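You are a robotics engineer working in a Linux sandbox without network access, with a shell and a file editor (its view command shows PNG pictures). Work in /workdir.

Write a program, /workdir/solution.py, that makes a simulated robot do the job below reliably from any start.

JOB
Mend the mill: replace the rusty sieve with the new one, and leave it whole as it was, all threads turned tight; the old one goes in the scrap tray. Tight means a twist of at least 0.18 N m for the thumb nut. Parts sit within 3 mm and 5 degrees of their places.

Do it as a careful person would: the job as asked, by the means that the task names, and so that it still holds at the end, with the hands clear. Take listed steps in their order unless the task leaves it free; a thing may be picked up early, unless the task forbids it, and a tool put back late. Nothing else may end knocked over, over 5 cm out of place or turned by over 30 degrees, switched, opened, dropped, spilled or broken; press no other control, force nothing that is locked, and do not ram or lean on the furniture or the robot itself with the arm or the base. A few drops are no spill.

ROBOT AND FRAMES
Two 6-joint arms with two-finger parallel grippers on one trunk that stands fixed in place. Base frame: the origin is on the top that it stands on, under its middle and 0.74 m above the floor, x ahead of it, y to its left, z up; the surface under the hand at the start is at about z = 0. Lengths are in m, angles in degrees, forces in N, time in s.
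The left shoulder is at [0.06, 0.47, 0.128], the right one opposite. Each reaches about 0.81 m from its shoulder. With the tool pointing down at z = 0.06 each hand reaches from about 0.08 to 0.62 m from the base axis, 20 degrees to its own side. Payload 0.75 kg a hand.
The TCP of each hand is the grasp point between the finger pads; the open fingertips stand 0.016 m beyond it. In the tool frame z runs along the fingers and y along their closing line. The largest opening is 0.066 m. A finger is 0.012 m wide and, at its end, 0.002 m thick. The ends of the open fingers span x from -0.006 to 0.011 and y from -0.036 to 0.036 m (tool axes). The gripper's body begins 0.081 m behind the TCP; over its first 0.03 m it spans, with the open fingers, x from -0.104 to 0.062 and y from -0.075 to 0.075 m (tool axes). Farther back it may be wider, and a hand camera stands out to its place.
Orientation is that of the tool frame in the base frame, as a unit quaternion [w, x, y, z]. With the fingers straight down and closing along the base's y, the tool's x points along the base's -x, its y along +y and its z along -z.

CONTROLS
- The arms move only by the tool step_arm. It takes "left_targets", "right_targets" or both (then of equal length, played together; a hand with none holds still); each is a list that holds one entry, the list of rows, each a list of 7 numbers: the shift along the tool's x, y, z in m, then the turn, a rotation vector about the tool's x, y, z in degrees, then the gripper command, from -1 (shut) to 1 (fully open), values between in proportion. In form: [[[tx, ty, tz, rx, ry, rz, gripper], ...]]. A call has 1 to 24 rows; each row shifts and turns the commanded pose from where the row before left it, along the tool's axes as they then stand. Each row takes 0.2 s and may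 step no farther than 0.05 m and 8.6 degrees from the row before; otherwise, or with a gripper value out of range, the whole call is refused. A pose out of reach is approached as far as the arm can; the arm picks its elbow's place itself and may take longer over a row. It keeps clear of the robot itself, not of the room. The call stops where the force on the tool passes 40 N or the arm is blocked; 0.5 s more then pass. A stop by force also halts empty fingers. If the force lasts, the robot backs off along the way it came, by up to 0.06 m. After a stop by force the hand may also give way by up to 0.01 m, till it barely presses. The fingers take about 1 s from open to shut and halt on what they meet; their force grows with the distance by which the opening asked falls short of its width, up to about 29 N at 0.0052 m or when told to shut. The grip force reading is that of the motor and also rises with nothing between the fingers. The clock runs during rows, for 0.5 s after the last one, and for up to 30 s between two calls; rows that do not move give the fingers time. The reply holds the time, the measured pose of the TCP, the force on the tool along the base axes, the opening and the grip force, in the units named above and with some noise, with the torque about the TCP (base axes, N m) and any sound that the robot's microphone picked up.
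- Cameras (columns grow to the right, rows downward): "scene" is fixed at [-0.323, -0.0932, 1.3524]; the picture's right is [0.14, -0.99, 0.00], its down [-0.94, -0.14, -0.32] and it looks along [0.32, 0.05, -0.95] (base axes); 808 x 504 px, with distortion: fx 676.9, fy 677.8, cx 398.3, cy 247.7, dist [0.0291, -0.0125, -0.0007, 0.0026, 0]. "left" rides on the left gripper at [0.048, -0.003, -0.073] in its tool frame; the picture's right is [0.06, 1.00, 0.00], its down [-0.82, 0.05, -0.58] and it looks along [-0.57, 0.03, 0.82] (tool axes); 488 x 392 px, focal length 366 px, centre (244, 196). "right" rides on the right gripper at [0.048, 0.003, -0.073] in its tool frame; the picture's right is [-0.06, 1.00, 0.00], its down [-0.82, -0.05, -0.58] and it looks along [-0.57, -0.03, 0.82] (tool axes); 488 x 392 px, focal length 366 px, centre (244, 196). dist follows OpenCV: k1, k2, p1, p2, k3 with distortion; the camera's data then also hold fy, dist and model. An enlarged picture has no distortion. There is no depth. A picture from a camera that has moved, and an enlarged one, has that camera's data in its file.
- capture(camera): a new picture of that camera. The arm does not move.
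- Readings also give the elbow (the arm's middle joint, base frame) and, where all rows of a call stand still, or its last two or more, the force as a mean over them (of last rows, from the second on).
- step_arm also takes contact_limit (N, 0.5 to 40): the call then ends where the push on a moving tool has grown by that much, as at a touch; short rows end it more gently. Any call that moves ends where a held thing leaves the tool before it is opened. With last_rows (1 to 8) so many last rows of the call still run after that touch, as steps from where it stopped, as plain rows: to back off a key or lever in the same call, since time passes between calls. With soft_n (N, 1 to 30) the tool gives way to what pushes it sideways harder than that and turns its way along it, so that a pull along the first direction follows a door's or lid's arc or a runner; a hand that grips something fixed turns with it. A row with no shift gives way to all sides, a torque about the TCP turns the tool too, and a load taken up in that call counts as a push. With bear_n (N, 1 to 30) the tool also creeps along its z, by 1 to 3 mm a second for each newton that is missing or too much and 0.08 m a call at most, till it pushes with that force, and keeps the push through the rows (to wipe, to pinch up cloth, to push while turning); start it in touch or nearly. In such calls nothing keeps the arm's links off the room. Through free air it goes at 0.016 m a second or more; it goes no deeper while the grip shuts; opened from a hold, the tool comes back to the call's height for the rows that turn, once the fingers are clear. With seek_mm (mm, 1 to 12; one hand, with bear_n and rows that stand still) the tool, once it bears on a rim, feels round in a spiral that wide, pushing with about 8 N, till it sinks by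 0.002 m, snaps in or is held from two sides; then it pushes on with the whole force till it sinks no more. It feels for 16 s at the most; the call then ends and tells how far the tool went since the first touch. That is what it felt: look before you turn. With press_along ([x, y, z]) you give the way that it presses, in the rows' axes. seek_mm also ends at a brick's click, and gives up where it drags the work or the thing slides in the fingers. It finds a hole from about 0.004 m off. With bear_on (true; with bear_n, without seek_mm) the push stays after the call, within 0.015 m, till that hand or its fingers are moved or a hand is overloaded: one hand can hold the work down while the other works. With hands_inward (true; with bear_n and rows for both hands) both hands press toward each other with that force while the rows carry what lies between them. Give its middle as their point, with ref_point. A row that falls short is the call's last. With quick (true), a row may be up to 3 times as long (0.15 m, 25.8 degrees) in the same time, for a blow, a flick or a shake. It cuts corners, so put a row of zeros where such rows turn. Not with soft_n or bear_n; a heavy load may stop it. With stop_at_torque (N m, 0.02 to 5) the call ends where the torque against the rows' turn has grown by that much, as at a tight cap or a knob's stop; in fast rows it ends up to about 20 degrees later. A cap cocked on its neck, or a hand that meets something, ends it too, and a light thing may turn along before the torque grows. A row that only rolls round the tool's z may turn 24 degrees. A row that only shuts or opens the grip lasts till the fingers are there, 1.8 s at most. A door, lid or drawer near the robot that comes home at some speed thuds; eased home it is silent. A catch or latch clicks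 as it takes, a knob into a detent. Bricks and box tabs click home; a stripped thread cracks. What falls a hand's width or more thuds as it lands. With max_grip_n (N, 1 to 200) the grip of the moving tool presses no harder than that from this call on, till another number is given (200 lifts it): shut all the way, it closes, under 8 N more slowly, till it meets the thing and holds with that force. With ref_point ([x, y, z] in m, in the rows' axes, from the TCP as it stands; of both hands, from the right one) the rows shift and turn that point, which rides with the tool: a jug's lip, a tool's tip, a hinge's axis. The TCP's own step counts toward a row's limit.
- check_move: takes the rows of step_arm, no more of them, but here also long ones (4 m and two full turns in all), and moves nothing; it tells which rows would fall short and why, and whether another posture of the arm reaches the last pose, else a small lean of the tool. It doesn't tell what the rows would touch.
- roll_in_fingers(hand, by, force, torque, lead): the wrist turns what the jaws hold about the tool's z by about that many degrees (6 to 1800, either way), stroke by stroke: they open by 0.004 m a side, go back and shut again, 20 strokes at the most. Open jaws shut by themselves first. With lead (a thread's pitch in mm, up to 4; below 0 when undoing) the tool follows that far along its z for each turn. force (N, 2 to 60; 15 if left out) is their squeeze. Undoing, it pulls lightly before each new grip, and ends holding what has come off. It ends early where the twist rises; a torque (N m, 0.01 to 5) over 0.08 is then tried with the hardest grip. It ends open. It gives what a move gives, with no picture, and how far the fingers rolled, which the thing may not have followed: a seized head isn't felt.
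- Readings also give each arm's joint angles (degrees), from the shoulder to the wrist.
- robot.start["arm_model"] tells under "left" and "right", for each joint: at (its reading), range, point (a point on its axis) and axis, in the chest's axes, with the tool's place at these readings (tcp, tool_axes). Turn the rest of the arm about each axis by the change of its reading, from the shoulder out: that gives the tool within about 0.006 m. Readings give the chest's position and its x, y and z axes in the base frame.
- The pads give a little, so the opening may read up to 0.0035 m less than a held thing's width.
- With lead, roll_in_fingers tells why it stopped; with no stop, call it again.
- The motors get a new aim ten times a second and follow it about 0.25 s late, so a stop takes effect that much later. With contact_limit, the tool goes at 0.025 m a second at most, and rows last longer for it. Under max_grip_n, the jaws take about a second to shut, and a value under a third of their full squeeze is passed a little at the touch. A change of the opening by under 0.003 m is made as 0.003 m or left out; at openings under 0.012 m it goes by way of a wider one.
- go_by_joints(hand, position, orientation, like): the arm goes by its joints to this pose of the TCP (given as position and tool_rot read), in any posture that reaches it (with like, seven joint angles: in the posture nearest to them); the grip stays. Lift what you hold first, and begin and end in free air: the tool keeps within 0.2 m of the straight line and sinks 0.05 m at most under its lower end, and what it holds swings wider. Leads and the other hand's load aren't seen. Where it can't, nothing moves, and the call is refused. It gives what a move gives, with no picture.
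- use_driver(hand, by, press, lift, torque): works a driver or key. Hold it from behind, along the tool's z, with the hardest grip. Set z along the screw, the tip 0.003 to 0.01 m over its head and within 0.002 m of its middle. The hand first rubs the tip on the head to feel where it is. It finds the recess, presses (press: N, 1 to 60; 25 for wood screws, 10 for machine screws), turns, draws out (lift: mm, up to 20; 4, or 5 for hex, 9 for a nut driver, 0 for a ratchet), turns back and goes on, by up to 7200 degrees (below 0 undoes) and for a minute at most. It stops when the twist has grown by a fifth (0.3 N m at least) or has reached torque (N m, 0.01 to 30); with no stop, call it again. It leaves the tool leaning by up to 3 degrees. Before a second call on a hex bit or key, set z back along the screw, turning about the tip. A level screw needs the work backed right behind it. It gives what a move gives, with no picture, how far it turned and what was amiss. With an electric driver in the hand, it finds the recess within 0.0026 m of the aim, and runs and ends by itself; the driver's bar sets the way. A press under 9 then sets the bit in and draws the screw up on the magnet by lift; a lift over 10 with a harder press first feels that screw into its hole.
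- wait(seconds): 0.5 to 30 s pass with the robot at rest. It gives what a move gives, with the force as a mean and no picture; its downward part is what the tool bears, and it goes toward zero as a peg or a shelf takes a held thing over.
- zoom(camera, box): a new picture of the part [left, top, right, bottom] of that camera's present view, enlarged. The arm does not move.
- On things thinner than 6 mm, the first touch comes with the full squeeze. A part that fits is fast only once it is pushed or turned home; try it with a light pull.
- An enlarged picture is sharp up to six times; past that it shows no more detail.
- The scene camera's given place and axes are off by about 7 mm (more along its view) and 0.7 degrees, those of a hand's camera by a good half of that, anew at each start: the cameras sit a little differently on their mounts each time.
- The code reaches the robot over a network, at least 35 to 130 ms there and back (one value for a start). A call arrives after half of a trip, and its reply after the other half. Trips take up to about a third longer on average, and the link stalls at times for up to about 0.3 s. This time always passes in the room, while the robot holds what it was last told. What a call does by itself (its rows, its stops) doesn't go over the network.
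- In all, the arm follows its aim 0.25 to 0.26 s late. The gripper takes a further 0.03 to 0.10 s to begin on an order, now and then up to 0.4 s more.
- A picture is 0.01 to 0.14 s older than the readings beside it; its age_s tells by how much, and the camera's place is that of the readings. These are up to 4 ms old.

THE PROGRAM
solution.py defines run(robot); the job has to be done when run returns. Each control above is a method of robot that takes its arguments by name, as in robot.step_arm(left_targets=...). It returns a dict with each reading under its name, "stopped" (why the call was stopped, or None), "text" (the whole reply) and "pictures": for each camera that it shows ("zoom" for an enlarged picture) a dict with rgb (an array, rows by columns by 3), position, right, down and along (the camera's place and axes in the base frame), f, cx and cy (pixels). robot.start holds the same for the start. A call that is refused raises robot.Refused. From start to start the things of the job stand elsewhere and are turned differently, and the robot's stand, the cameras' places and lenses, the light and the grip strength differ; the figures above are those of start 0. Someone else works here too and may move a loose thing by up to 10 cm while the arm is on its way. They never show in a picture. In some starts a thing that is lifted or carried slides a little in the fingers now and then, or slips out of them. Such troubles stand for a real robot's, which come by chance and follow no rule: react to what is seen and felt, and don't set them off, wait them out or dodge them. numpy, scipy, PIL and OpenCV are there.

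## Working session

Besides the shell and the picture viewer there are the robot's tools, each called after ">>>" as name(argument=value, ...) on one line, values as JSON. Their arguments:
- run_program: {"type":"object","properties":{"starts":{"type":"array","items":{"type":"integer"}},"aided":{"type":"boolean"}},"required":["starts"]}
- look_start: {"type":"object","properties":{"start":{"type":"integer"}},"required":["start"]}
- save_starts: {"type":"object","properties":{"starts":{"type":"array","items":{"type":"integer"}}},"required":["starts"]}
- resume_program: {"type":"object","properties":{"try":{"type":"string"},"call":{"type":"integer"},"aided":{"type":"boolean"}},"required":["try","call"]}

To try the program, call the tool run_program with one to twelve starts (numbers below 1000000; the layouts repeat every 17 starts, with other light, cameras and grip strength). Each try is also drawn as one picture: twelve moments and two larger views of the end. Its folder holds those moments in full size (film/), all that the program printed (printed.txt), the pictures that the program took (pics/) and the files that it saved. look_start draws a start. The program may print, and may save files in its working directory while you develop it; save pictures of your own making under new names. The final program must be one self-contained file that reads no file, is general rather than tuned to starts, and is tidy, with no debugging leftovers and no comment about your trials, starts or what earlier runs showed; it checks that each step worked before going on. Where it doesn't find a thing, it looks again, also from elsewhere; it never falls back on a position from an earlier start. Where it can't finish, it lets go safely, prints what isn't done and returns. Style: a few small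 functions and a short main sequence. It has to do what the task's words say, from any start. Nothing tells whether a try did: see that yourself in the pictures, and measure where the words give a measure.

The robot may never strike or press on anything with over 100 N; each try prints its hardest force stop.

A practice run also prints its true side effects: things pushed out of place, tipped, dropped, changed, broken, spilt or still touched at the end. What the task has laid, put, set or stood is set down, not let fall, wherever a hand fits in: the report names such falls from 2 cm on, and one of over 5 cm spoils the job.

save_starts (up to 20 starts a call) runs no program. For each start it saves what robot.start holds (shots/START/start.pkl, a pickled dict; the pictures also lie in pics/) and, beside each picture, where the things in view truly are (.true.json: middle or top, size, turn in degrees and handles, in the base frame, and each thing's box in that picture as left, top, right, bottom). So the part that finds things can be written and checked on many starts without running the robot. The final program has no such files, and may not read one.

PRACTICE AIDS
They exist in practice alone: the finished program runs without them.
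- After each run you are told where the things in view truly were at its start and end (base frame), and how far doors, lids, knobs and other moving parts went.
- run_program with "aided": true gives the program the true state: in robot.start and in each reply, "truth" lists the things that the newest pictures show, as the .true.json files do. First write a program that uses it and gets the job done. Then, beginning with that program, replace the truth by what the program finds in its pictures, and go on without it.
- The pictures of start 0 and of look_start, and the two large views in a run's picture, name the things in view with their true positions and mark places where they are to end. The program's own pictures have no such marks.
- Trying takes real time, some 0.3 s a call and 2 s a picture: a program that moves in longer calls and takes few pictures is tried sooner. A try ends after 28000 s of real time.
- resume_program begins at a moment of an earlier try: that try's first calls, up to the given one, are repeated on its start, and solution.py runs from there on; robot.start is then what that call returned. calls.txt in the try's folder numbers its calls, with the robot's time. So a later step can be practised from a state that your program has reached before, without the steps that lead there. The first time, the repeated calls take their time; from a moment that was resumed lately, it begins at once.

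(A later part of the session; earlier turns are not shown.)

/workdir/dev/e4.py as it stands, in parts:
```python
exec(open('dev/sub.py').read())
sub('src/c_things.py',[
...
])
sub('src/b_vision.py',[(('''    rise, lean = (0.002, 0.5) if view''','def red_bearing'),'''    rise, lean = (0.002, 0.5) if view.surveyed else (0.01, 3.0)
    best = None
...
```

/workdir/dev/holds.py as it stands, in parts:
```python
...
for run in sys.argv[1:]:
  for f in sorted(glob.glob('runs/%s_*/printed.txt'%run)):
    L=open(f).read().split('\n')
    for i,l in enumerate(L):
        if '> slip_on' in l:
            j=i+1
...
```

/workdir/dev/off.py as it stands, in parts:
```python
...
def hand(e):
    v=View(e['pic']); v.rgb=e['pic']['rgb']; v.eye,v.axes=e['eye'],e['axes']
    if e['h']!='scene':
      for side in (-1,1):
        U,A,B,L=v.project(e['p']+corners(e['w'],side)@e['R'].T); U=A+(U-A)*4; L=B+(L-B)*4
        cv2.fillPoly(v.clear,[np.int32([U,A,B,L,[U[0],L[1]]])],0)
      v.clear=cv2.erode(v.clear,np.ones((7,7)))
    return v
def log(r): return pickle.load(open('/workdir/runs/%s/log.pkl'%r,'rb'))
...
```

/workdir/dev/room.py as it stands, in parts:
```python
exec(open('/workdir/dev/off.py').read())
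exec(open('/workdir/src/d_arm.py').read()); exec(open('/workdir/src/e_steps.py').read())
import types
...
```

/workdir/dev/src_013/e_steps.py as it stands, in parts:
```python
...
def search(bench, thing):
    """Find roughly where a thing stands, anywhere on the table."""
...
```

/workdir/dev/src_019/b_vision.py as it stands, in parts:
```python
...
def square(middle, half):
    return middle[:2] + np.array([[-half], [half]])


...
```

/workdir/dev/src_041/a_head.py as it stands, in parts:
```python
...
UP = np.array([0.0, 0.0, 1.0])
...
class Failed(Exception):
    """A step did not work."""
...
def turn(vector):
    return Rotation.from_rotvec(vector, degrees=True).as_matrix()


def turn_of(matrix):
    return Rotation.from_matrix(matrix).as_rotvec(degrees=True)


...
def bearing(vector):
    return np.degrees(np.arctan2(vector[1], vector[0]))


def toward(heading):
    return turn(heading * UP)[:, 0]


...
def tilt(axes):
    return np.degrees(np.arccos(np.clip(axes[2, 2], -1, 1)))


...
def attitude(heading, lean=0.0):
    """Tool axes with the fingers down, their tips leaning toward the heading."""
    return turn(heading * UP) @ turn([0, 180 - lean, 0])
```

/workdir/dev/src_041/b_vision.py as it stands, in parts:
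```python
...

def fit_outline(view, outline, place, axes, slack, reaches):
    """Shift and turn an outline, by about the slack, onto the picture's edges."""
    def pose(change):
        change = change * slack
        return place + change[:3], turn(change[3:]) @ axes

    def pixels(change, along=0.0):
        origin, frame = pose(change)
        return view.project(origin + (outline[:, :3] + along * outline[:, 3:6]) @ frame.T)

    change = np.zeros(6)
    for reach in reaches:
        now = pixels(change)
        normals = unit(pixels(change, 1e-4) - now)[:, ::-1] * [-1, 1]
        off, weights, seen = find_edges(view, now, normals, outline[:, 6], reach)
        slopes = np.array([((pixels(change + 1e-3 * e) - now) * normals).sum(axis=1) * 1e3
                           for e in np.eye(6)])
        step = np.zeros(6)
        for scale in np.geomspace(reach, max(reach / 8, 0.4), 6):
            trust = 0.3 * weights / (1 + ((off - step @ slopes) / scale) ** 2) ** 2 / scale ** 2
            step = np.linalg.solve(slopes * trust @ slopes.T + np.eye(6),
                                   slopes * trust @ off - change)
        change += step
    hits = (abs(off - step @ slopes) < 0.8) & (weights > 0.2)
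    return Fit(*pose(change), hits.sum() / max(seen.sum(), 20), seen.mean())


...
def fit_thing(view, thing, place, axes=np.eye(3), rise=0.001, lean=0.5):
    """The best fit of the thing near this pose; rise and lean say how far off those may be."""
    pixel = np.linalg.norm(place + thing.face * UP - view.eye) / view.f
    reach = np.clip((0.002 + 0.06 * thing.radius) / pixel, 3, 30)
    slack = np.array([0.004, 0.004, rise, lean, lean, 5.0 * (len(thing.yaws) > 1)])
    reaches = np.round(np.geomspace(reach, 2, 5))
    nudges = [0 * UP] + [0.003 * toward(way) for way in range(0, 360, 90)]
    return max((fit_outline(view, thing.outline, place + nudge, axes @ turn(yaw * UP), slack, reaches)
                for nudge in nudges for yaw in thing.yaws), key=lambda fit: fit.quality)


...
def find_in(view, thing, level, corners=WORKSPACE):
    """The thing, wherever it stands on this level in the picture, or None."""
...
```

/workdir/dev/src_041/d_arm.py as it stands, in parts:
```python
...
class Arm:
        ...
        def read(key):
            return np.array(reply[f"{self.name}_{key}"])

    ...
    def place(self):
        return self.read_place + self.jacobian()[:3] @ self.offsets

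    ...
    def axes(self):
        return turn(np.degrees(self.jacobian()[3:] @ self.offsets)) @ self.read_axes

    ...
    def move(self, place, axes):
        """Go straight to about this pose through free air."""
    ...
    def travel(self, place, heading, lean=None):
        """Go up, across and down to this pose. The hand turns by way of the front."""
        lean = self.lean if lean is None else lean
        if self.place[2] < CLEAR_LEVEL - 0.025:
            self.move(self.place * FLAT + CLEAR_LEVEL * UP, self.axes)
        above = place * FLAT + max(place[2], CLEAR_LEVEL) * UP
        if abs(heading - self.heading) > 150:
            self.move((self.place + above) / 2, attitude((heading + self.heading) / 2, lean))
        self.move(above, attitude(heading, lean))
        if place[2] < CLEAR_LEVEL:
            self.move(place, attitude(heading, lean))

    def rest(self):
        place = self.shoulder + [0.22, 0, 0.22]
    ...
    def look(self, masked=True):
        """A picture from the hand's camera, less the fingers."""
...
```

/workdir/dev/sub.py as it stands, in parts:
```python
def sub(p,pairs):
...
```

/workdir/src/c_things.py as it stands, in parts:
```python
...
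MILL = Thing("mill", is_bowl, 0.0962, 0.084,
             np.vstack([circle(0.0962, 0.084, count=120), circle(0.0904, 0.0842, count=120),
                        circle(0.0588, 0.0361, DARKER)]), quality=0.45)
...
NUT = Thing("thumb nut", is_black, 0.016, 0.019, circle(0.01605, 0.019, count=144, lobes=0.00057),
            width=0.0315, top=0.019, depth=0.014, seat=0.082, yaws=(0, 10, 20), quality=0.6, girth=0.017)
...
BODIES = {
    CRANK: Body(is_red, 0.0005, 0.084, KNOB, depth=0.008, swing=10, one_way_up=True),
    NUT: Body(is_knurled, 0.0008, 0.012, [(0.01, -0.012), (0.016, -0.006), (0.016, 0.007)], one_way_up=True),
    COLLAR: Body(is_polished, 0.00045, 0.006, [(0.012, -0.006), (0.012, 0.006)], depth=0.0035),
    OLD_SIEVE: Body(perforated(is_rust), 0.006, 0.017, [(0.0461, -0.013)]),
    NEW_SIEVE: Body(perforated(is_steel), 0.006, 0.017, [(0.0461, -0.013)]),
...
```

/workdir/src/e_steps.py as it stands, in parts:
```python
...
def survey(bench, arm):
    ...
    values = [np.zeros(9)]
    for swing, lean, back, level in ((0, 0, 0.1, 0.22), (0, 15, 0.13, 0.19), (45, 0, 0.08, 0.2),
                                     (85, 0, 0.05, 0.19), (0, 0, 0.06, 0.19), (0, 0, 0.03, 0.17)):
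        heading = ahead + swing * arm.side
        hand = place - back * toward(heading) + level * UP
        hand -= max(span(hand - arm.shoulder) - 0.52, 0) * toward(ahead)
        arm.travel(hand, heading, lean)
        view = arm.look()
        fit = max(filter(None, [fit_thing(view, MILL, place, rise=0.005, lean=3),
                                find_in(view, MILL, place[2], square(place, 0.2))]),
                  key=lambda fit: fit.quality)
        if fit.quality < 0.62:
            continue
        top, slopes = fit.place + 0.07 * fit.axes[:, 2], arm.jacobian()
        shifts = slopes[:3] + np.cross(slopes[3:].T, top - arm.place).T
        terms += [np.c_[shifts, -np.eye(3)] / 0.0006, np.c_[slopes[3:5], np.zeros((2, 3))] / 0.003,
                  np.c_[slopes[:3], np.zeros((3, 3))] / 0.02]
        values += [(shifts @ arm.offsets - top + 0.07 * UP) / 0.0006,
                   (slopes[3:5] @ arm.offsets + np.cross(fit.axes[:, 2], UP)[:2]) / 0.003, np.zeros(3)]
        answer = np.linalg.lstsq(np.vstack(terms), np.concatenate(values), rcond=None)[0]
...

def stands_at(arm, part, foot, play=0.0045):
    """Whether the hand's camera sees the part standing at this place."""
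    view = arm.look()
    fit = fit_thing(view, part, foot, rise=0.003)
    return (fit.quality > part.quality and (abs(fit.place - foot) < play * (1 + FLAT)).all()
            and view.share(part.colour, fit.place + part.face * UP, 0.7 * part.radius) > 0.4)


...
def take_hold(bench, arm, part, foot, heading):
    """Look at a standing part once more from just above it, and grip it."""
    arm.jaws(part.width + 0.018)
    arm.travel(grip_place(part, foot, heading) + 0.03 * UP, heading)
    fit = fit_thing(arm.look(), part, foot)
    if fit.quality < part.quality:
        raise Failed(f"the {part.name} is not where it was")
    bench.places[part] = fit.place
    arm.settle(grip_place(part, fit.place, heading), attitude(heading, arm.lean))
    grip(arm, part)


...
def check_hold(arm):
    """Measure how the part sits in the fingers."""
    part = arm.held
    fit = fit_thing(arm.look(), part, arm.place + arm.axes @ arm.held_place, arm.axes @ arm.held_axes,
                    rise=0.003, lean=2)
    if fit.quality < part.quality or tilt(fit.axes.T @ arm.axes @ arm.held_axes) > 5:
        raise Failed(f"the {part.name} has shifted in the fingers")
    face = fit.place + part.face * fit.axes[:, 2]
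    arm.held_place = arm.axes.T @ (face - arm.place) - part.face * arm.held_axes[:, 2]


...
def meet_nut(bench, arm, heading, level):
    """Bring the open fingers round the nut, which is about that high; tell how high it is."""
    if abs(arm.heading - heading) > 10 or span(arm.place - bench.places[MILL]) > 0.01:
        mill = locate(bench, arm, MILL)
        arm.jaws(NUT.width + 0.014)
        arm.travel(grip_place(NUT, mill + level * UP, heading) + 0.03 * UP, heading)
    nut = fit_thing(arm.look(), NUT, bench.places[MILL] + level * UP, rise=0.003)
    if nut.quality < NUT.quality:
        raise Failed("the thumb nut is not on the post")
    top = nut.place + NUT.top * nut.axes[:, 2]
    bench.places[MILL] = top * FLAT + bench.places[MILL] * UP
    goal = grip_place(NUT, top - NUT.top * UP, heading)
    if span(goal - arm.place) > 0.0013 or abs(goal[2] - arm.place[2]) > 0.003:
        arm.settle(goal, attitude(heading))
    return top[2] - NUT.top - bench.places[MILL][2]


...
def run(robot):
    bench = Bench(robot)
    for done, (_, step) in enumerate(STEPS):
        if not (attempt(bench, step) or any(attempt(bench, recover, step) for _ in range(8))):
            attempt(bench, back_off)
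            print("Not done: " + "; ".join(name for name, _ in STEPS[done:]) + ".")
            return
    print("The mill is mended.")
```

```bash
cd /workdir && cat > dev/bias.py <<'EOF'
exec(open('/workdir/dev/off.py').read())
import re,sys,collections
np.set_printoptions(precision=1)
V=lambda s:np.array(s.split(),float)
R=collections.defaultdict(list)
for run in sys.argv[1:]:
  for f in sorted(glob.glob('runs/%s_*/printed.txt'%run)):
    L=open(f).read().split('\n')
    for i,l in enumerate(L):
        if '> slip_on' in l and 'true' in L[i+1] and ' hold ' in L[i+2]:
            h=float(l.split()[-1]); F=turn(-h*UP)
            m=re.search(r'fit_thing (.*?) \[.*Fit\(\[(.*?)\].*true \[(.*?)\] yaw (\S+)',L[i+1]); k=m[1]
            n=re.search(r'mill \[(.*?)\] = Fit\(\[(.*?)\].*seen (\S+)\).*true \[(.*?)\] yaw (\S+)',L[i+4])
            if not n: continue
            tp=V(m[3])-(k=='crank')*14.6*toward(float(m[4])-6); tm=V(n[4])+49.2*toward(float(n[5])+1)
            far,near=V(n[1]),V(n[2]); used=near if float(n[3])>0.2 else far
            s=[x for x in L[i:i+140] if '> stands_at' in x or 'FAILED' in x or '> tighten' in x]
            if not s: continue
            j=L.index(s[0],i); tries=sum(' hold ' in x for x in L[i:j])
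            a=re.search(r'Fit\(\[(.*?)\]',L[j+1]) if 'stands_at' in s[0] else None
            row=np.r_[(F@(tp-V(m[2])-tm+used))[:2],(F@(near-far)),(F@(V(a[1])-used))[:2] if a else [np.nan]*2]
            R[k].append(row)
            if k=='crank': print(f[5:-12],'h%4.0f'%h,row,'seen',n[3],tries if a else 'F')
for k,v in R.items(): print(k,len(v),np.nanmedian(v,0),np.nanstd(v,0))
EOF
python3 dev/bias.py 033 039 041 042
```

```text
033_start34 h -90 [-2.6 -0.8  0.3 -1.2 -0.5  1.7 -0.4] seen 0.25 1
033_start35 h  78 [-2.  -0.2 -0.   0.6  0.   0.9  0.5] seen 0.25 1
033_start36 h -90 [-0.5  0.2  0.2 -0.3 -0.3  1.1  0.2] seen 0.20 1
033_start37 h -89 [ 0.   1.9 -0.5 -1.1 -0.3  0.9 -0.8] seen 0.18 1
033_start38 h -91 [-0.5 -1.2 -0.1  0.3  0.4  0.7  0.3] seen 0.18 1
033_start39 h -90 [-0.   1.6  0.3 -1.  -0.2  1.4 -0.8] seen 0.20 1
033_start40 h -89 [-1.8 -0.4 -0.3  0.8  0.3  0.4  1.1] seen 0.18 1
033_start41 h -91 [-2.9  0.3  0.5 -1.3 -0.2 -2.2  0.3] seen 0.18 1
033_start42 h -82 [ 0.2 -0.7  0.7 -0.6  0.  -0.2 -0.2] seen 0.26 1
033_start43 h -90 [-0.4  1.2 -0.6 -1.1 -0.5 -1.2 -1.5] seen 0.18 2
033_start44 h -90 [-0.4  1.2 -1.8  0.1 -0.5  1.3 -2.1] seen 0.23 5
033_start45 h -89 [-0.9  0.5 -0.3  1.2  0.6  2.   1. ] seen 0.16 1
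039_start0 h -90 [-0.5 -0.4  0.2 -0.1  0.3  0.6 -0.7] seen 0.24 1
039_start0 h -90 [-0.1 -0.5  0.1 -0.2  0.3  1.  -0.6] seen 0.23 1
039_start16 h  89 [ 0.6 -0.6 -1.5 -0.   0.4 -0.7 -0.3] seen 0.22 1
039_start3 h -89 [-0.8  0.7  0.3 -0.8 -0.5  0.6  0.4] seen 0.14 1
039_start4 h -91 [-1.1  0.4  0.  -1.2  0.3  1.6 -1. ] seen 0.20 1
041_start46 h -90 [-1.3 -1.2  0.1 -0.7  0.   0.9  0.1] seen 0.20 1
041_start48 h -87 [ 0.4  0.3 -0.1  0.   0.  -1.  -0.2] seen 0.17 1
041_start49 h -88 [-2.4 -0.2 -0.3 -1.  -0.5  1.2 -0. ] seen 0.23 1
041_start50 h -91 [-1.6 -0.3  0.4 -0.2  0.7  1.   0.4] seen 0.19 1
041_start51 h -90 [-2.2 -0.7  0.4  0.9  0.4  0.8  1.1] seen 0.18 1
041_start52 h  78 [-1.8  0.2 -0.   0.6  0.1  0.5  0.1] seen 0.21 1
041_start52 h  80 [-1.9  0.7  0.1  0.5 -0.1  0.4  0.1] seen 0.21 1
041_start53 h -90 [-0.5  0.8  0.6 -0.1 -0.1  1.2  0.2] seen 0.18 1
041_start54 h -89 [-0.2  0.4 -0.3 -0.9 -0.4  1.   0.3] seen 0.21 1
041_start55 h -90 [-0.9 -0.6  0.5 -1.2  0.2  0.7 -0.1] seen 0.21 1
041_start56 h -89 [ 0.7 -0.6 -0.3  0.   0.   0.5  0.7] seen 0.14 1
041_start57 h -90 [-2.6  1.5  0.8 -1.  -0.4  1.6 -0.1] seen 0.24 1
042_start47 h -91 [-1.4 -0.5 -0.7  0.6  0.4  nan  nan] seen 0.18 F
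042_start47 h -90 [-1.  -0.9 -0.3  0.6  0.5  nan  nan] seen 0.18 F
042_start47 h -90 [-0.7 -1.  -0.3  0.9  0.3  1.3  0.9] seen 0.18 1
042_start52 h  78 [-2.   0.1 -0.1  0.8 -0.2 -0.3 -0.1] seen 0.21 1
042_start58 h -90 [-2.8  2.   0.1 -2.1 -0.6  1.3  1.5] seen 0.18 1
042_start59 h -82 [ 0.5  2.1  1.4  1.   0.1  0.1 -0.6] seen 0.23 1
042_start60 h -90 [ 0.2  0.  -0.6 -0.5 -0.2  0.1 -1.6] seen 0.20 2
042_start61 h -89 [-1.3 -0.  -0.4  0.1  0.6  1.1  0.4] seen 0.21 1
042_start63 h -90 [-2.4 -0.2  0.3 -0.1  0.3  1.4 -0. ] seen 0.18 1
042_start64 h -90 [-0.3 -0.6 -0.4 -0.  -0.1  1.7 -0.1] seen 0.26 1
042_start65 h -86 [ 1.1 -0.9  2.7 -0.6  0.1  0.8 -0.8] seen 0.25 1
042_start69 h  80 [-1.   0.  -0.1 -0.5 -0.1  0.7 -0.5] seen 0.23 1
042_start70 h -91 [-1.5  0.  -0.5 -0.2  0.   0.6  0.2] seen 0.20 2
042_start74 h -90 [-0.9  1.4 -0.5 -0.1 -0.2  1.  -0.7] seen 0.19 1
new sieve 39 [-0.4 -0.2  0.3 -0.3  0.2  0.4 -0.1] [0.6 0.6 0.6 0.3 0.4 0.8 0.6]
crank 43 [-0.9  0.  -0.  -0.1  0.   0.9 -0. ] [1.  0.9 0.7 0.8 0.3 0.8 0.7]
brass collar 42 [ 0.2  0.2  0.1  0.   0.   0.7 -0.1] [0.7 0.5 0.4 0.9 0.4 0.4 0.3]
thumb nut 40 [ 0.1 -0.2  0.7  0.4 -0.1  nan  nan] [1.  1.2 1.7 1.  0.3 nan nan]/workdir/dev/bias.py:24: RuntimeWarning: All-NaN slice encountered
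  for k,v in R.items(): print(k,len(v),np.nanmedian(v,0),np.nanstd(v,0))
numpy/lib/_nanfunctions_impl.py:2015: RuntimeWarning: Degrees of freedom <= 0 for slice.
  var = nanvar(a, axis=axis, dtype=dtype, out=out, ddof=ddof,
```

```bash
cd /workdir && python3 dev/show.py 3 0.9 042_47:98,100,114,112,126,127; sed -n '293,314p;384,396p' runs/042_start47/printed.txt | cut -c1-250; grep -n -E "^ *(56[0-5]|64[4-8])\b" runs/042_start47/calls.txt | cut -c1-250
```

```text
 605.7 #564 . . FAILED the crank has shifted in the fingers
Mishap: the crank has shifted in the fingers.
 605.7 #564 ATTEMPT 3 2
 605.7 #564 > back_off 
 611.3 #569 . < rise left 0.05 = None 0.2,0.8,-38.8|-11,-9 0.1,0.5,-27.5|-10,-10 0.4,-0.4,-15.3|-10,-8 0.2,-0.4,-3.5|-11,-8 -0.2,0.1,1.2|-11,-8
 611.3 #569 . > free_spot left crank
 611.3 #569 . < free_spot left crank = [235.  270.   -0.5]
 611.3 #569 . > set_down left [235.  270.   -0.5] 0
 624.6 #581 . . < sink left [236.6 267.7  38.4] = None -0.1,0.2,52.7|5,4 -0.4,0.4,41.6|5,5 -0.1,-0.1,29.0|5,5 -0.6,0.4,17.2|5,5 0.9,-1.2,10.0|5,10 0.3,-0.6,6.4|6,10 -0.3,-0.0,2.9|5,8 -0.2,-0.0,0.8|5,8 0.2,-0.8,-1.4|5,10 0.2,-0.8,-1.4|7,18
 630.7 #586 . . < rise left 0.025 = None -0.4,0.6,-16.7|-5,-8 -0.6,0.1,-4.3|-5,-9 0.6,-1.2,-0.1|-7,-9
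 634.3 #588 > retrieve crank
 634.3 #588 . > locate left mill
 638.7 #591 . . < find_in mill -0.0005316 = Fit([231.1  53.8  -0.5] tilt 0.1 q 0.93 seen 1.00) pic 101 true [218 102   0] yaw -79.0 tilt 0
 638.7 #591 . < locate left mill = [231.2  53.9  -0.5]
 638.7 #591 . > stands_at left crank [231.2  53.9  37.5]
 638.7 #592 . . < fit_thing crank [231.2  53.9  37.5] = Fit([230.9  52.6  38.1] tilt 0.0 q 0.48 seen 1.00) pic 102 true [234 255   0] yaw -73.0 tilt 0
 638.7 #592 . < stands_at left crank [231.2  53.9  37.5] = False
 641.3 #594 . < find_in crank -0.0005316 = Fit([233.1 268.6  -1.1] tilt 0.1 q 0.70 seen 1.00) pic 103 true [234 255   0] yaw -73.0 tilt 0
 644.4 #597 . < find_in crank -0.0005316 = Fit([234.8 269.   -1.1] tilt 0.1 q 0.81 seen 1.00) pic 104 true [234 255   0] yaw -73.0 tilt 0
 644.4 #597 . > stands_at left crank [234.8 269.   -0.5]
 644.4 #598 . . < fit_thing crank [234.8 269.   -0.5] = Fit([234.8 269.   -0.8] tilt 0.0 q 0.80 seen 1.00) pic 105 true [234 255   0] yaw -73.0 tilt 0
 644.4 #598 . < stands_at left crank [234.8 269.   -0.5] = True
 767.2 #708 . . hold [ 2.4 -0.  38.9] -> [ 2.9  0.1 39.6] w 0.0305 tilt [-0.7 -0.7  0. ]
 767.2 #708 . . > mill_stands left
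 767.2 #709 . . . < fit_thing mill [231.   53.7  -0.5] = Fit([231.9  54.   -0.2] tilt 0.1 q 0.75 seen 0.18) pic 127 true [218 102   0] yaw -79.0 tilt 0
 767.2 #709 . . < mill_stands left = True
 775.2 #717 . . < sink left [230.9  50.8 111.9] = None -0.2,-0.9,44.5|8,4 -0.4,-0.0,32.8|10,5 -1.6,-0.0,20.1|11,4 -0.4,-0.9,9.8|11,4 -0.1,-0.4,5.6|12,4 0.3,-0.2,3.1|12,5 0.4,-0.4,1.5|12,4 0.3,0.2,-0.7|11,4
 777.6 #720 . . < sink left [230.9  50.8 103.9] = None 0.3,0.4,4.2|12,4 0.2,0.3,1.8|12,5 0.5,0.3,0.7|12,5
 783.9 #727 . . < sink left [230.9  50.8  76.9] = None 0.5,0.9,22.4|19,20 0.9,0.3,5.3|11,7 0.8,0.2,4.0|12,10 1.0,0.1,2.3|13,10 1.0,-0.2,1.3|14,10 0.6,-0.1,0.0|14,14 0.6,-0.1,0.0|16,19
 789.4 #732 . < rise left 0.025 = None -1.7,-0.7,-15.7|-11,-10 -0.9,-0.9,-3.4|-11,-7 -0.0,-0.4,1.0|-12,-7
 789.4 #732 . > stands_at left crank [231.   53.7  37.5]
 789.4 #733 . . < fit_thing crank [231.   53.7  37.5] = Fit([231.9  52.4  38.4] tilt 0.1 q 0.74 seen 1.00) pic 128 true [221  40  38] yaw -113.0 tilt 1
 789.4 #733 . < stands_at left crank [231.   53.7  37.5] = True
 789.4 #733 . > aim_crank left [231.   53.7  37.5] -90.29
 789.4 #733 . . > knob_bearing left [231.   53.7  37.5]
560:560 601.3 s step_arm
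561:561 602.5 s step_arm
562:562 604.3 s step_arm
563:563 605.7 s step_arm
564:564 605.7 s capture
565:565 607.0 s step_arm
644:644 692.6 s step_arm
645:645 693.8 s step_arm
646:646 695.6 s step_arm
647:647 697.2 s step_arm
648:648 697.3 s capture
```

View /workdir/dev/m.png

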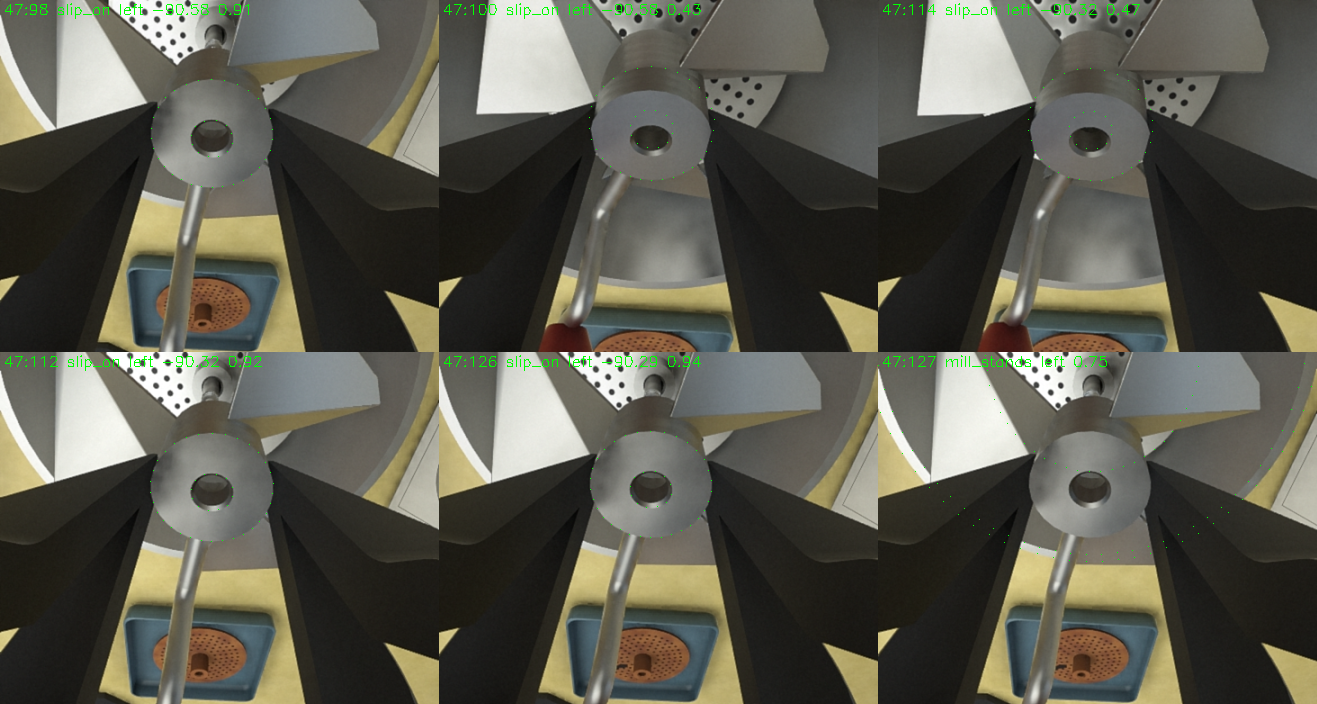

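```bash
cd /workdir && cat > dev/t9.py <<'EOF'
exec(open('/workdir/dev/off.py').read())
import re,time
np.set_printoptions(precision=1)
V=lambda s:np.array(s.split(),float)/1e3
def fit_askew(view, thing, place):
    fit = fit_thing(view, thing, place, rise=0.003)
    if fit.quality > thing.quality: return fit
    fit = max((fit_thing(view, thing, place + 0.002 * toward(way), turn(7 * toward(way + 90)), 0.003, 3)
               for way in range(0, 360, 60)), key=lambda fit: fit.quality)
    return fit_thing(view, thing, fit.place, fit.axes, 0.003, 5)
def arg(r,i):
    l=[l for l in open('runs/%s/printed.txt'%r) if 'fit_thing' in l and re.search(r' pic %d\b'%i,l)][0]; return V(re.search(r'\[(.*?)\]',l)[1]),l.split(' pic ')[1].strip()
for r,ii in (('042_start47',(145,147,150,152)),('041_start57',(45,))):
    L=log(r)
    for i in ii:
        p,t=arg(r,i); t0=time.time(); f=fit_askew(hand(L[i]),NUT,p); print(r,t,'->',f.place*1e3,'%.1f %.2f'%(tilt(f.axes),f.quality),'%.1fs'%(time.time()-t0))
for d in sorted(glob.glob('runs/04[12]_*')+glob.glob('runs/03[39]_*')):
    r=d[5:]; L=log(r); T=open(d+'/printed.txt').read().split('\n')
    for k,l in enumerate(T):
        if '> slip_on' in l and 'fit_thing thumb' in T[k+1]:
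            i=int(re.search(r'pic (\d+)',T[k+1])[1]); p,t=arg(r,i); e=L[i]; ref=e['R']@turn([0,180,0]); v=hand(e); o=[]
            for lean in (2,4):
                f=fit_thing(v,NUT,p,ref,0.003,lean); o.append('%s %.1f q%.2f'%(turn_of(ref.T@f.axes@turn(-bearing((ref.T@f.axes)[:,0])*UP))[:2],tilt(f.axes),f.quality))
            print(r,*o,'w%.1f'%(e['w']*1e3),t[-7:])
EOF
python3 dev/t9.py
```

```text
042_start47 145 true [227  50  88] yaw -158.0 tilt 8 -> [229.5  53.3  90.1] 8.5 0.84 0.5s
042_start47 147 true [227  50  88] yaw -158.0 tilt 8 -> [229.2  48.6  88.5] 0.1 0.60 0.1s
042_start47 150 true [227  50  88] yaw -158.0 tilt 8 -> [230.5  49.9  89.4] 7.4 0.82 0.5s
042_start47 152 true [227  50  88] yaw -158.0 tilt 8 -> [230.7  48.9  87.7] 7.7 0.96 0.5s
041_start57 45 true [183  39  85] yaw -166.0 tilt 0 -> [182.5  35.1  84.6] 0.2 0.94 0.5s
033_start34 [0.3 0.3] 1.2 q0.89 [0.3 0.3] 1.2 q0.89 w30.8  tilt 2
033_start35 [-0.1  0.1] 1.4 q0.86 [-0.1  0. ] 1.4 q0.86 w30.8  tilt 1
033_start36 [ 0.  -0.1] 1.3 q0.98 [ 0.  -0.1] 1.3 q0.98 w30.8  tilt 2
033_start37 [0.2 0.1] 1.0 q0.96 [0.2 0.1] 1.0 q0.96 w28.6  tilt 2
033_start38 [0.1 0. ] 1.6 q0.97 [0.2 0.1] 1.7 q0.97 w30.8  tilt 2
033_start39 [ 0.3 -0.4] 0.6 q0.92 [ 0.3 -0.5] 0.6 q0.92 w30.8  tilt 1
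033_start40 [0.2 0.8] 1.9 q0.51 [-0.5  8.3] 9.4 q0.92 w28.5 tilt 10
033_start40 [-0.1  2.5] 3.5 q0.92 [-0.1  2.9] 3.9 q0.91 w28.5  tilt 4
033_start41 [-0.   0.6] 1.8 q0.98 [-0.1  0.8] 1.9 q0.99 w28.5  tilt 2
033_start42 [-0.1 -0.1] 1.0 q0.82 [-0.2 -0.1] 1.0 q0.82 w28.7  tilt 1
033_start43 [ 0.3 -0. ] 1.0 q0.98 [ 0.4 -0. ] 1.0 q0.98 w30.1  tilt 2
033_start44 [ 0.2 -0.1] 1.3 q0.97 [ 0.3 -0.1] 1.3 q0.97 w30.8  tilt 2
033_start45 [ 0.6 -0.1] 0.6 q0.94 [ 0.6 -0.4] 0.6 q0.93 w30.6  tilt 0
039_start0 [0.4 4.3] 5.5 q0.91 [0.4 5. ] 6.1 q0.88 w28.6  tilt 7
039_start13 [ 0.3 -0.1] 1.0 q0.99 [ 0.4 -0.1] 0.9 q0.98 w30.7  tilt 2
039_start13 [0.2 0.1] 0.8 q0.93 [ 0.1 -0. ] 0.7 q0.94 w29.4  tilt 2
039_start16 [0.4 0.4] 1.1 q0.94 [0.5 0.4] 1.0 q0.93 w28.6  tilt 1
039_start3 [0.2 0.1] 1.0 q0.95 [0.3 0.1] 0.9 q0.95 w28.5  tilt 2
041_start46 [0.  0.4] 1.7 q0.99 [0.  0.3] 1.6 q0.99 w29.0  tilt 2
041_start48 [ 0.1 -0.2] 1.1 q0.90 [ 0.1 -0.2] 1.2 q0.90 w30.7  tilt 1
041_start49 [ 0.1 -0.3] 1.0 q0.87 [ 0.1 -0.3] 1.0 q0.87 w30.7  tilt 2
041_start50 [0.  2.7] 4.1 q0.87 [0.2 3.2] 4.6 q0.85 w28.8  tilt 5
041_start51 [ 0.3 -0. ] 1.1 q0.92 [ 0.4 -0. ] 1.0 q0.92 w30.2  tilt 1
041_start52 [-0.  -0.1] 1.2 q0.85 [-0.1 -0.1] 1.3 q0.84 w28.6  tilt 1
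041_start53 [ 0.4 -0.4] 0.8 q0.99 [ 0.4 -0.4] 0.7 q0.99 w28.7  tilt 1
041_start54 [ 0.1 -0. ] 1.1 q0.96 [0.  0.3] 1.3 q0.95 w28.6  tilt 2
041_start55 [0.  0.6] 2.1 q0.94 [-0.   0.7] 2.2 q0.95 w30.4  tilt 3
041_start56 [ 0.1 -0.2] 1.1 q0.99 [ 0.1 -0.2] 1.1 q0.99 w28.9  tilt 2
041_start57 [ 0.4 -0.2] 1.0 q1.00 [ 0.5 -0.2] 0.9 q1.00 w28.5  tilt 1
042_start47 [1.  0.5] 1.7 q0.64 [0.  5.7] 7.0 q0.79 w28.6  tilt 7
042_start52 [-0.2 -0. ] 1.4 q0.93 [-0.3  0.1] 1.4 q0.95 w30.0  tilt 1
042_start58 [0.9 1. ] 1.3 q0.99 [1.1 1.2] 1.5 q0.99 w28.6  tilt 3
042_start59 [ 0.7 -0.5] 1.9 q0.88 [ 0.8 -0.6] 2.0 q0.88 w28.6  tilt 2
042_start60 [-0.  -0.5] 0.5 q0.95 [-0.  -0.7] 0.4 q0.95 w30.4  tilt 1
042_start61 [ 0.6 -0.3] 0.9 q0.98 [ 0.7 -0.4] 0.9 q0.98 w29.2  tilt 1
042_start63 [ 0.5 -0. ] 1.1 q0.99 [ 0.6 -0. ] 1.1 q0.98 w28.8  tilt 1
042_start64 [ 0.8 -0.4] 0.7 q0.92 [ 1.  -0.5] 0.5 q0.90 w28.8  tilt 1
042_start65 [ 0.2 -0.7] 1.0 q0.84 [ 0.3 -0.8] 1.1 q0.85 w30.8  tilt 1
042_start69 [-0.7  0.1] 1.7 q0.85 [-0.8 -0.1] 1.9 q0.86 w29.4  tilt 1
042_start70 [0.1 0.6] 1.5 q0.94 [0.2 0.8] 1.7 q0.94 w28.5  tilt 2
042_start74 [ 0.3 -0. ] 1.0 q0.95 [ 0.3 -0. ] 1.0 q0.95 w28.5  tilt 2
```

```bash
cd /workdir && cat > dev/t10.py <<'EOF'
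exec(open('/workdir/dev/t9.py').read().split('for r,ii in')[0])
import collections
R=collections.defaultdict(list)
for d in sorted(glob.glob('runs/04[12]_*')+glob.glob('runs/03[39]_*')):
    r=d[5:]; L=log(r); T=open(d+'/printed.txt').read().split('\n')
    for k,l in enumerate(T):
        if '> slip_on' in l and 'fit_thing' in T[k+1] and 'thumb' not in T[k+1]:
            th=[t for t in BODIES if t.name in T[k+1]][0]
            i=int(re.search(r'pic (\d+)',T[k+1])[1]); p,t=arg(r,i); e=L[i]; v=hand(e)
            F=[fit_thing(v,th,p,np.eye(3),0.003,lean) for lean in (2,4)]
            R[th.name].append([tilt(f.axes) for f in F]+[f.quality*100 for f in F])
            if tilt(F[1].axes)>2.4 or F[1].quality<0.65:
                f=fit_askew(v,th,p); print(r,th.name,t,np.array(R[th.name][-1]),(f.place-p)*1e3,'%.1f %.2f'%(tilt(f.axes),f.quality))
for k,v in R.items(): print(k,np.percentile(v,[5,50,95],axis=0).T.ravel())
EOF
python3 dev/t10.py; python3 dev/show.py 3 0.9 033_38:80 039_8:95 041_48:76
```

```text
033_start38 new sieve 80 true [212  68 104] yaw -82.0 tilt 1 [ 0.9  0.9 50.  50.3] [ 0.2  0.2 -6. ] 1.2 0.86
039_start4 new sieve 113 true [211  67 108] yaw -83.0 tilt 1 [ 0.2  0.2 60.3 60.5] [-0.1 -0.6  0.5] 0.2 0.60
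039_start8 new sieve 95 true [197 -21 122] yaw -83.0 tilt 0 [ 2.8  4.1 30.7 45.1] [ 3.8 -3.8 -3.4] 4.7 0.46
041_start48 new sieve 76 true [ 200 -112  120] yaw -89.0 tilt 1 [ 3.   3.2 45.5 46.9] [-8.4 -2.  -2.2] 7.0 0.48
041_start48 crank 96 true [ 195 -126  116] yaw -109.0 tilt 2 [ 1.9  2.6 95.2 92.1] [-0.1 -2.4 -2.1] 0.2 0.88
041_start50 brass collar 99 true [224   8 126] yaw -93.0 tilt 0 [ 1.8  2.5 85.2 88.5] [-0.1  0.3 -3. ] 0.2 0.80
042_start58 brass collar 100 true [188  21 126] yaw -98.0 tilt 1 [ 1.8  2.8 85.2 88.3] [ 0.4 -0.2  0.1] 0.2 0.77
new sieve [ 0.2  0.8  1.9  0.2  0.8  1.9 51.  81.2 88.3 51.4 81.1 87.6]
crank [ 0.2  0.7  1.4  0.4  1.   1.7 76.7 88.4 96.8 77.7 88.9 96.8]
brass collar [ 0.3  0.6  1.7  0.3  0.8  2.2 81.  85.2 93.5 79.8 86.8 95. ]
```

View /workdir/dev/m.png

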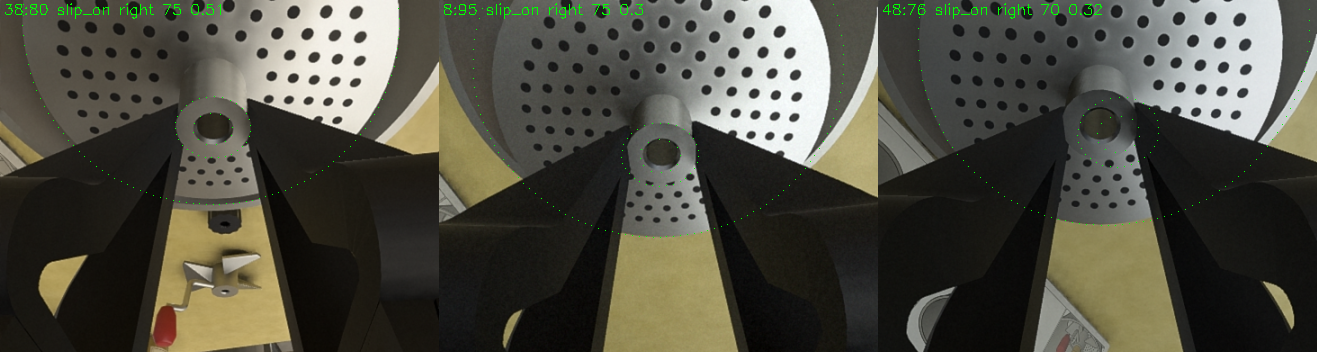

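```bash
cd /workdir && python3 - <<'EOF'
exec(open('dev/sub.py').read())
sub('src/e_steps.py',[
('''def stands_at(arm, part, foot, play=0.0045):''','''def fit_part(view, part, foot, rise=0.003):
    """The best fit of a part that stands near this place; the nut may be cocked."""
    fit = fit_thing(view, part, foot, rise=rise)
    if part is not NUT or fit.quality > 0.7:
        return fit
    cocked = best_of(fit_thing(view, part, foot + 0.002 * toward(way), turn(7 * toward(way + 90)), 0.003, 3)
                     for way in range(0, 360, 60))
    return best_of([fit, fit_thing(view, part, cocked.place, cocked.axes, 0.003, 5)])


def stands_at(arm, part, foot, play=0.0045):'''),
('fit = fit_thing(view, part, foot, rise=0.003)','fit = fit_part(view, part, foot)'),
('fit = fit_thing(arm.look(), part, foot)','fit = fit_part(arm.look(), part, foot, rise=0.001)'),
('''        fit = max(filter(None, [fit_thing(view, MILL, place, rise=0.005, lean=3),
                                find_in(view, MILL, place[2], square(place, 0.2))]),
                  key=lambda fit: fit.quality)
''','''        fit = best_of([fit_thing(view, MILL, place, rise=0.005, lean=3),
                       find_in(view, MILL, place[2], square(place, 0.2))])
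'''),
('''                    rise=0.003, lean=2)
    if fit.quality < part.quality or tilt(fit.axes.T @ arm.axes @ arm.held_axes) > 5:
''','''                    rise=0.003, lean=4)
    if fit.quality < part.quality or tilt(fit.axes.T @ arm.axes @ arm.held_axes) > (3 if part is NUT else 5):
'''),
('''    nut = fit_thing(arm.look(), NUT, bench.places[MILL] + level * UP, rise=0.003)
    if nut.quality < NUT.quality:
        raise Failed("the thumb nut is not on the post")
''','''    nut = fit_part(arm.look(), NUT, bench.places[MILL] + level * UP)
    if nut.quality < NUT.quality:
        raise Failed("the thumb nut is not on the post")
    if tilt(nut.axes) > 4 and nut.place[2] > bench.places[MILL][2] + NUT.seat + 0.004:
        bench.threaded = False
        raise Failed("the thumb nut sits cocked on the post")
'''),
('for _ in range(8))):','for _ in range(12))):'),
])
sub('src/b_vision.py',[
('''def fit_outline(''','''def best_of(fits):
    return max(filter(None, fits), key=lambda fit: fit.quality)


def fit_outline('''),
('''    return max((fit_outline(view, thing.outline, place + nudge, axes @ turn(yaw * UP), slack, reaches)
                for nudge in nudges for yaw in thing.yaws), key=lambda fit: fit.quality)
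''','''    return best_of(fit_outline(view, thing.outline, place + nudge, axes @ turn(yaw * UP), slack, reaches)
                   for nudge in nudges for yaw in thing.yaws)
'''),
])
sub('src/d_arm.py',[
('''        self.move(above, attitude(heading, lean))
''','''        self.move(above, attitude(heading, lean))
        if self.place[0] < min(above[0] - 0.05, 0):  # the robot's mast is in the way
            self.move(self.shoulder / 2 + above * UP, self.axes)
            self.move(above, attitude(heading, lean))
'''),
])
EOF
ls runs/042_start47/*.pkl; sh dev/build.sh "MAXPICS=400; RESUME='/workdir/runs/042_start47/state_845.pkl'"
```

```text
runs/042_start47/log.pkl
runs/042_start47/state_0.pkl
runs/042_start47/state_1040.pkl
runs/042_start47/state_1146.pkl
runs/042_start47/state_1256.pkl
runs/042_start47/state_358.pkl
runs/042_start47/state_411.pkl
runs/042_start47/state_437.pkl
runs/042_start47/state_564.pkl
runs/042_start47/state_648.pkl
runs/042_start47/state_77.pkl
runs/042_start47/state_845.pkl
runs/042_start47/state_864.pkl
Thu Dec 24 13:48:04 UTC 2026
```

>>> resume_program(try="042_start47", call=845, aided=true)

```text
start 47: the program ran to its end; ended at 1212 s after 241 calls; force stops 0; side effects: none; picture: runs/043_start47/film.png
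truly, at the start (base frame, m): food mill bowl middle [0.216, 0.112, 0.046], turned -80.0 degrees; new sieve middle [0.044, -0.167, 0.012], turned -105.0 degrees; paddle crank middle [0.222, 0.05, 0.088], turned -100.0 degrees; brass collar middle [0.226, 0.064, 0.076], turned -80.0 degrees; thumb nut middle [0.226, 0.064, 0.091], turned -80.0 degrees; rusty sieve middle [0.226, 0.064, 0.048], turned -80.0 degrees; scrap top [0.227, -0.261, 0.004], turned -92.0 degrees; food mill leaflet middle [0.486, 0.159, 0.133], turned -92.0 degrees; scrap tray middle [0.227, -0.261, 0.011], turned -92.0 degrees
truly, at the end (base frame, m): food mill bowl middle [0.218, 0.103, 0.046], turned -79.0 degrees; new sieve middle [0.229, 0.055, 0.048], turned -86.0 degrees; paddle crank middle [0.223, 0.041, 0.088], turned -100.0 degrees; brass collar middle [0.228, 0.054, 0.076], turned -93.0 degrees; thumb nut middle [0.228, 0.055, 0.091], turned -25.0 degrees; rusty sieve middle [0.23, -0.269, 0.016], turned -107.0 degrees; scrap top [0.227, -0.261, 0.004], turned -92.0 degrees; canning jar middle [0.51, 0.58, 0.059], turned -101.0 degrees; scrap tray middle [0.227, -0.261, 0.011], turned -92.0 degrees; canning jar middle [0.54, 0.47, 0.059], turned -76.0 degrees; food mill leaflet middle [0.486, 0.159, 0.133], turned -92.0 degrees
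```

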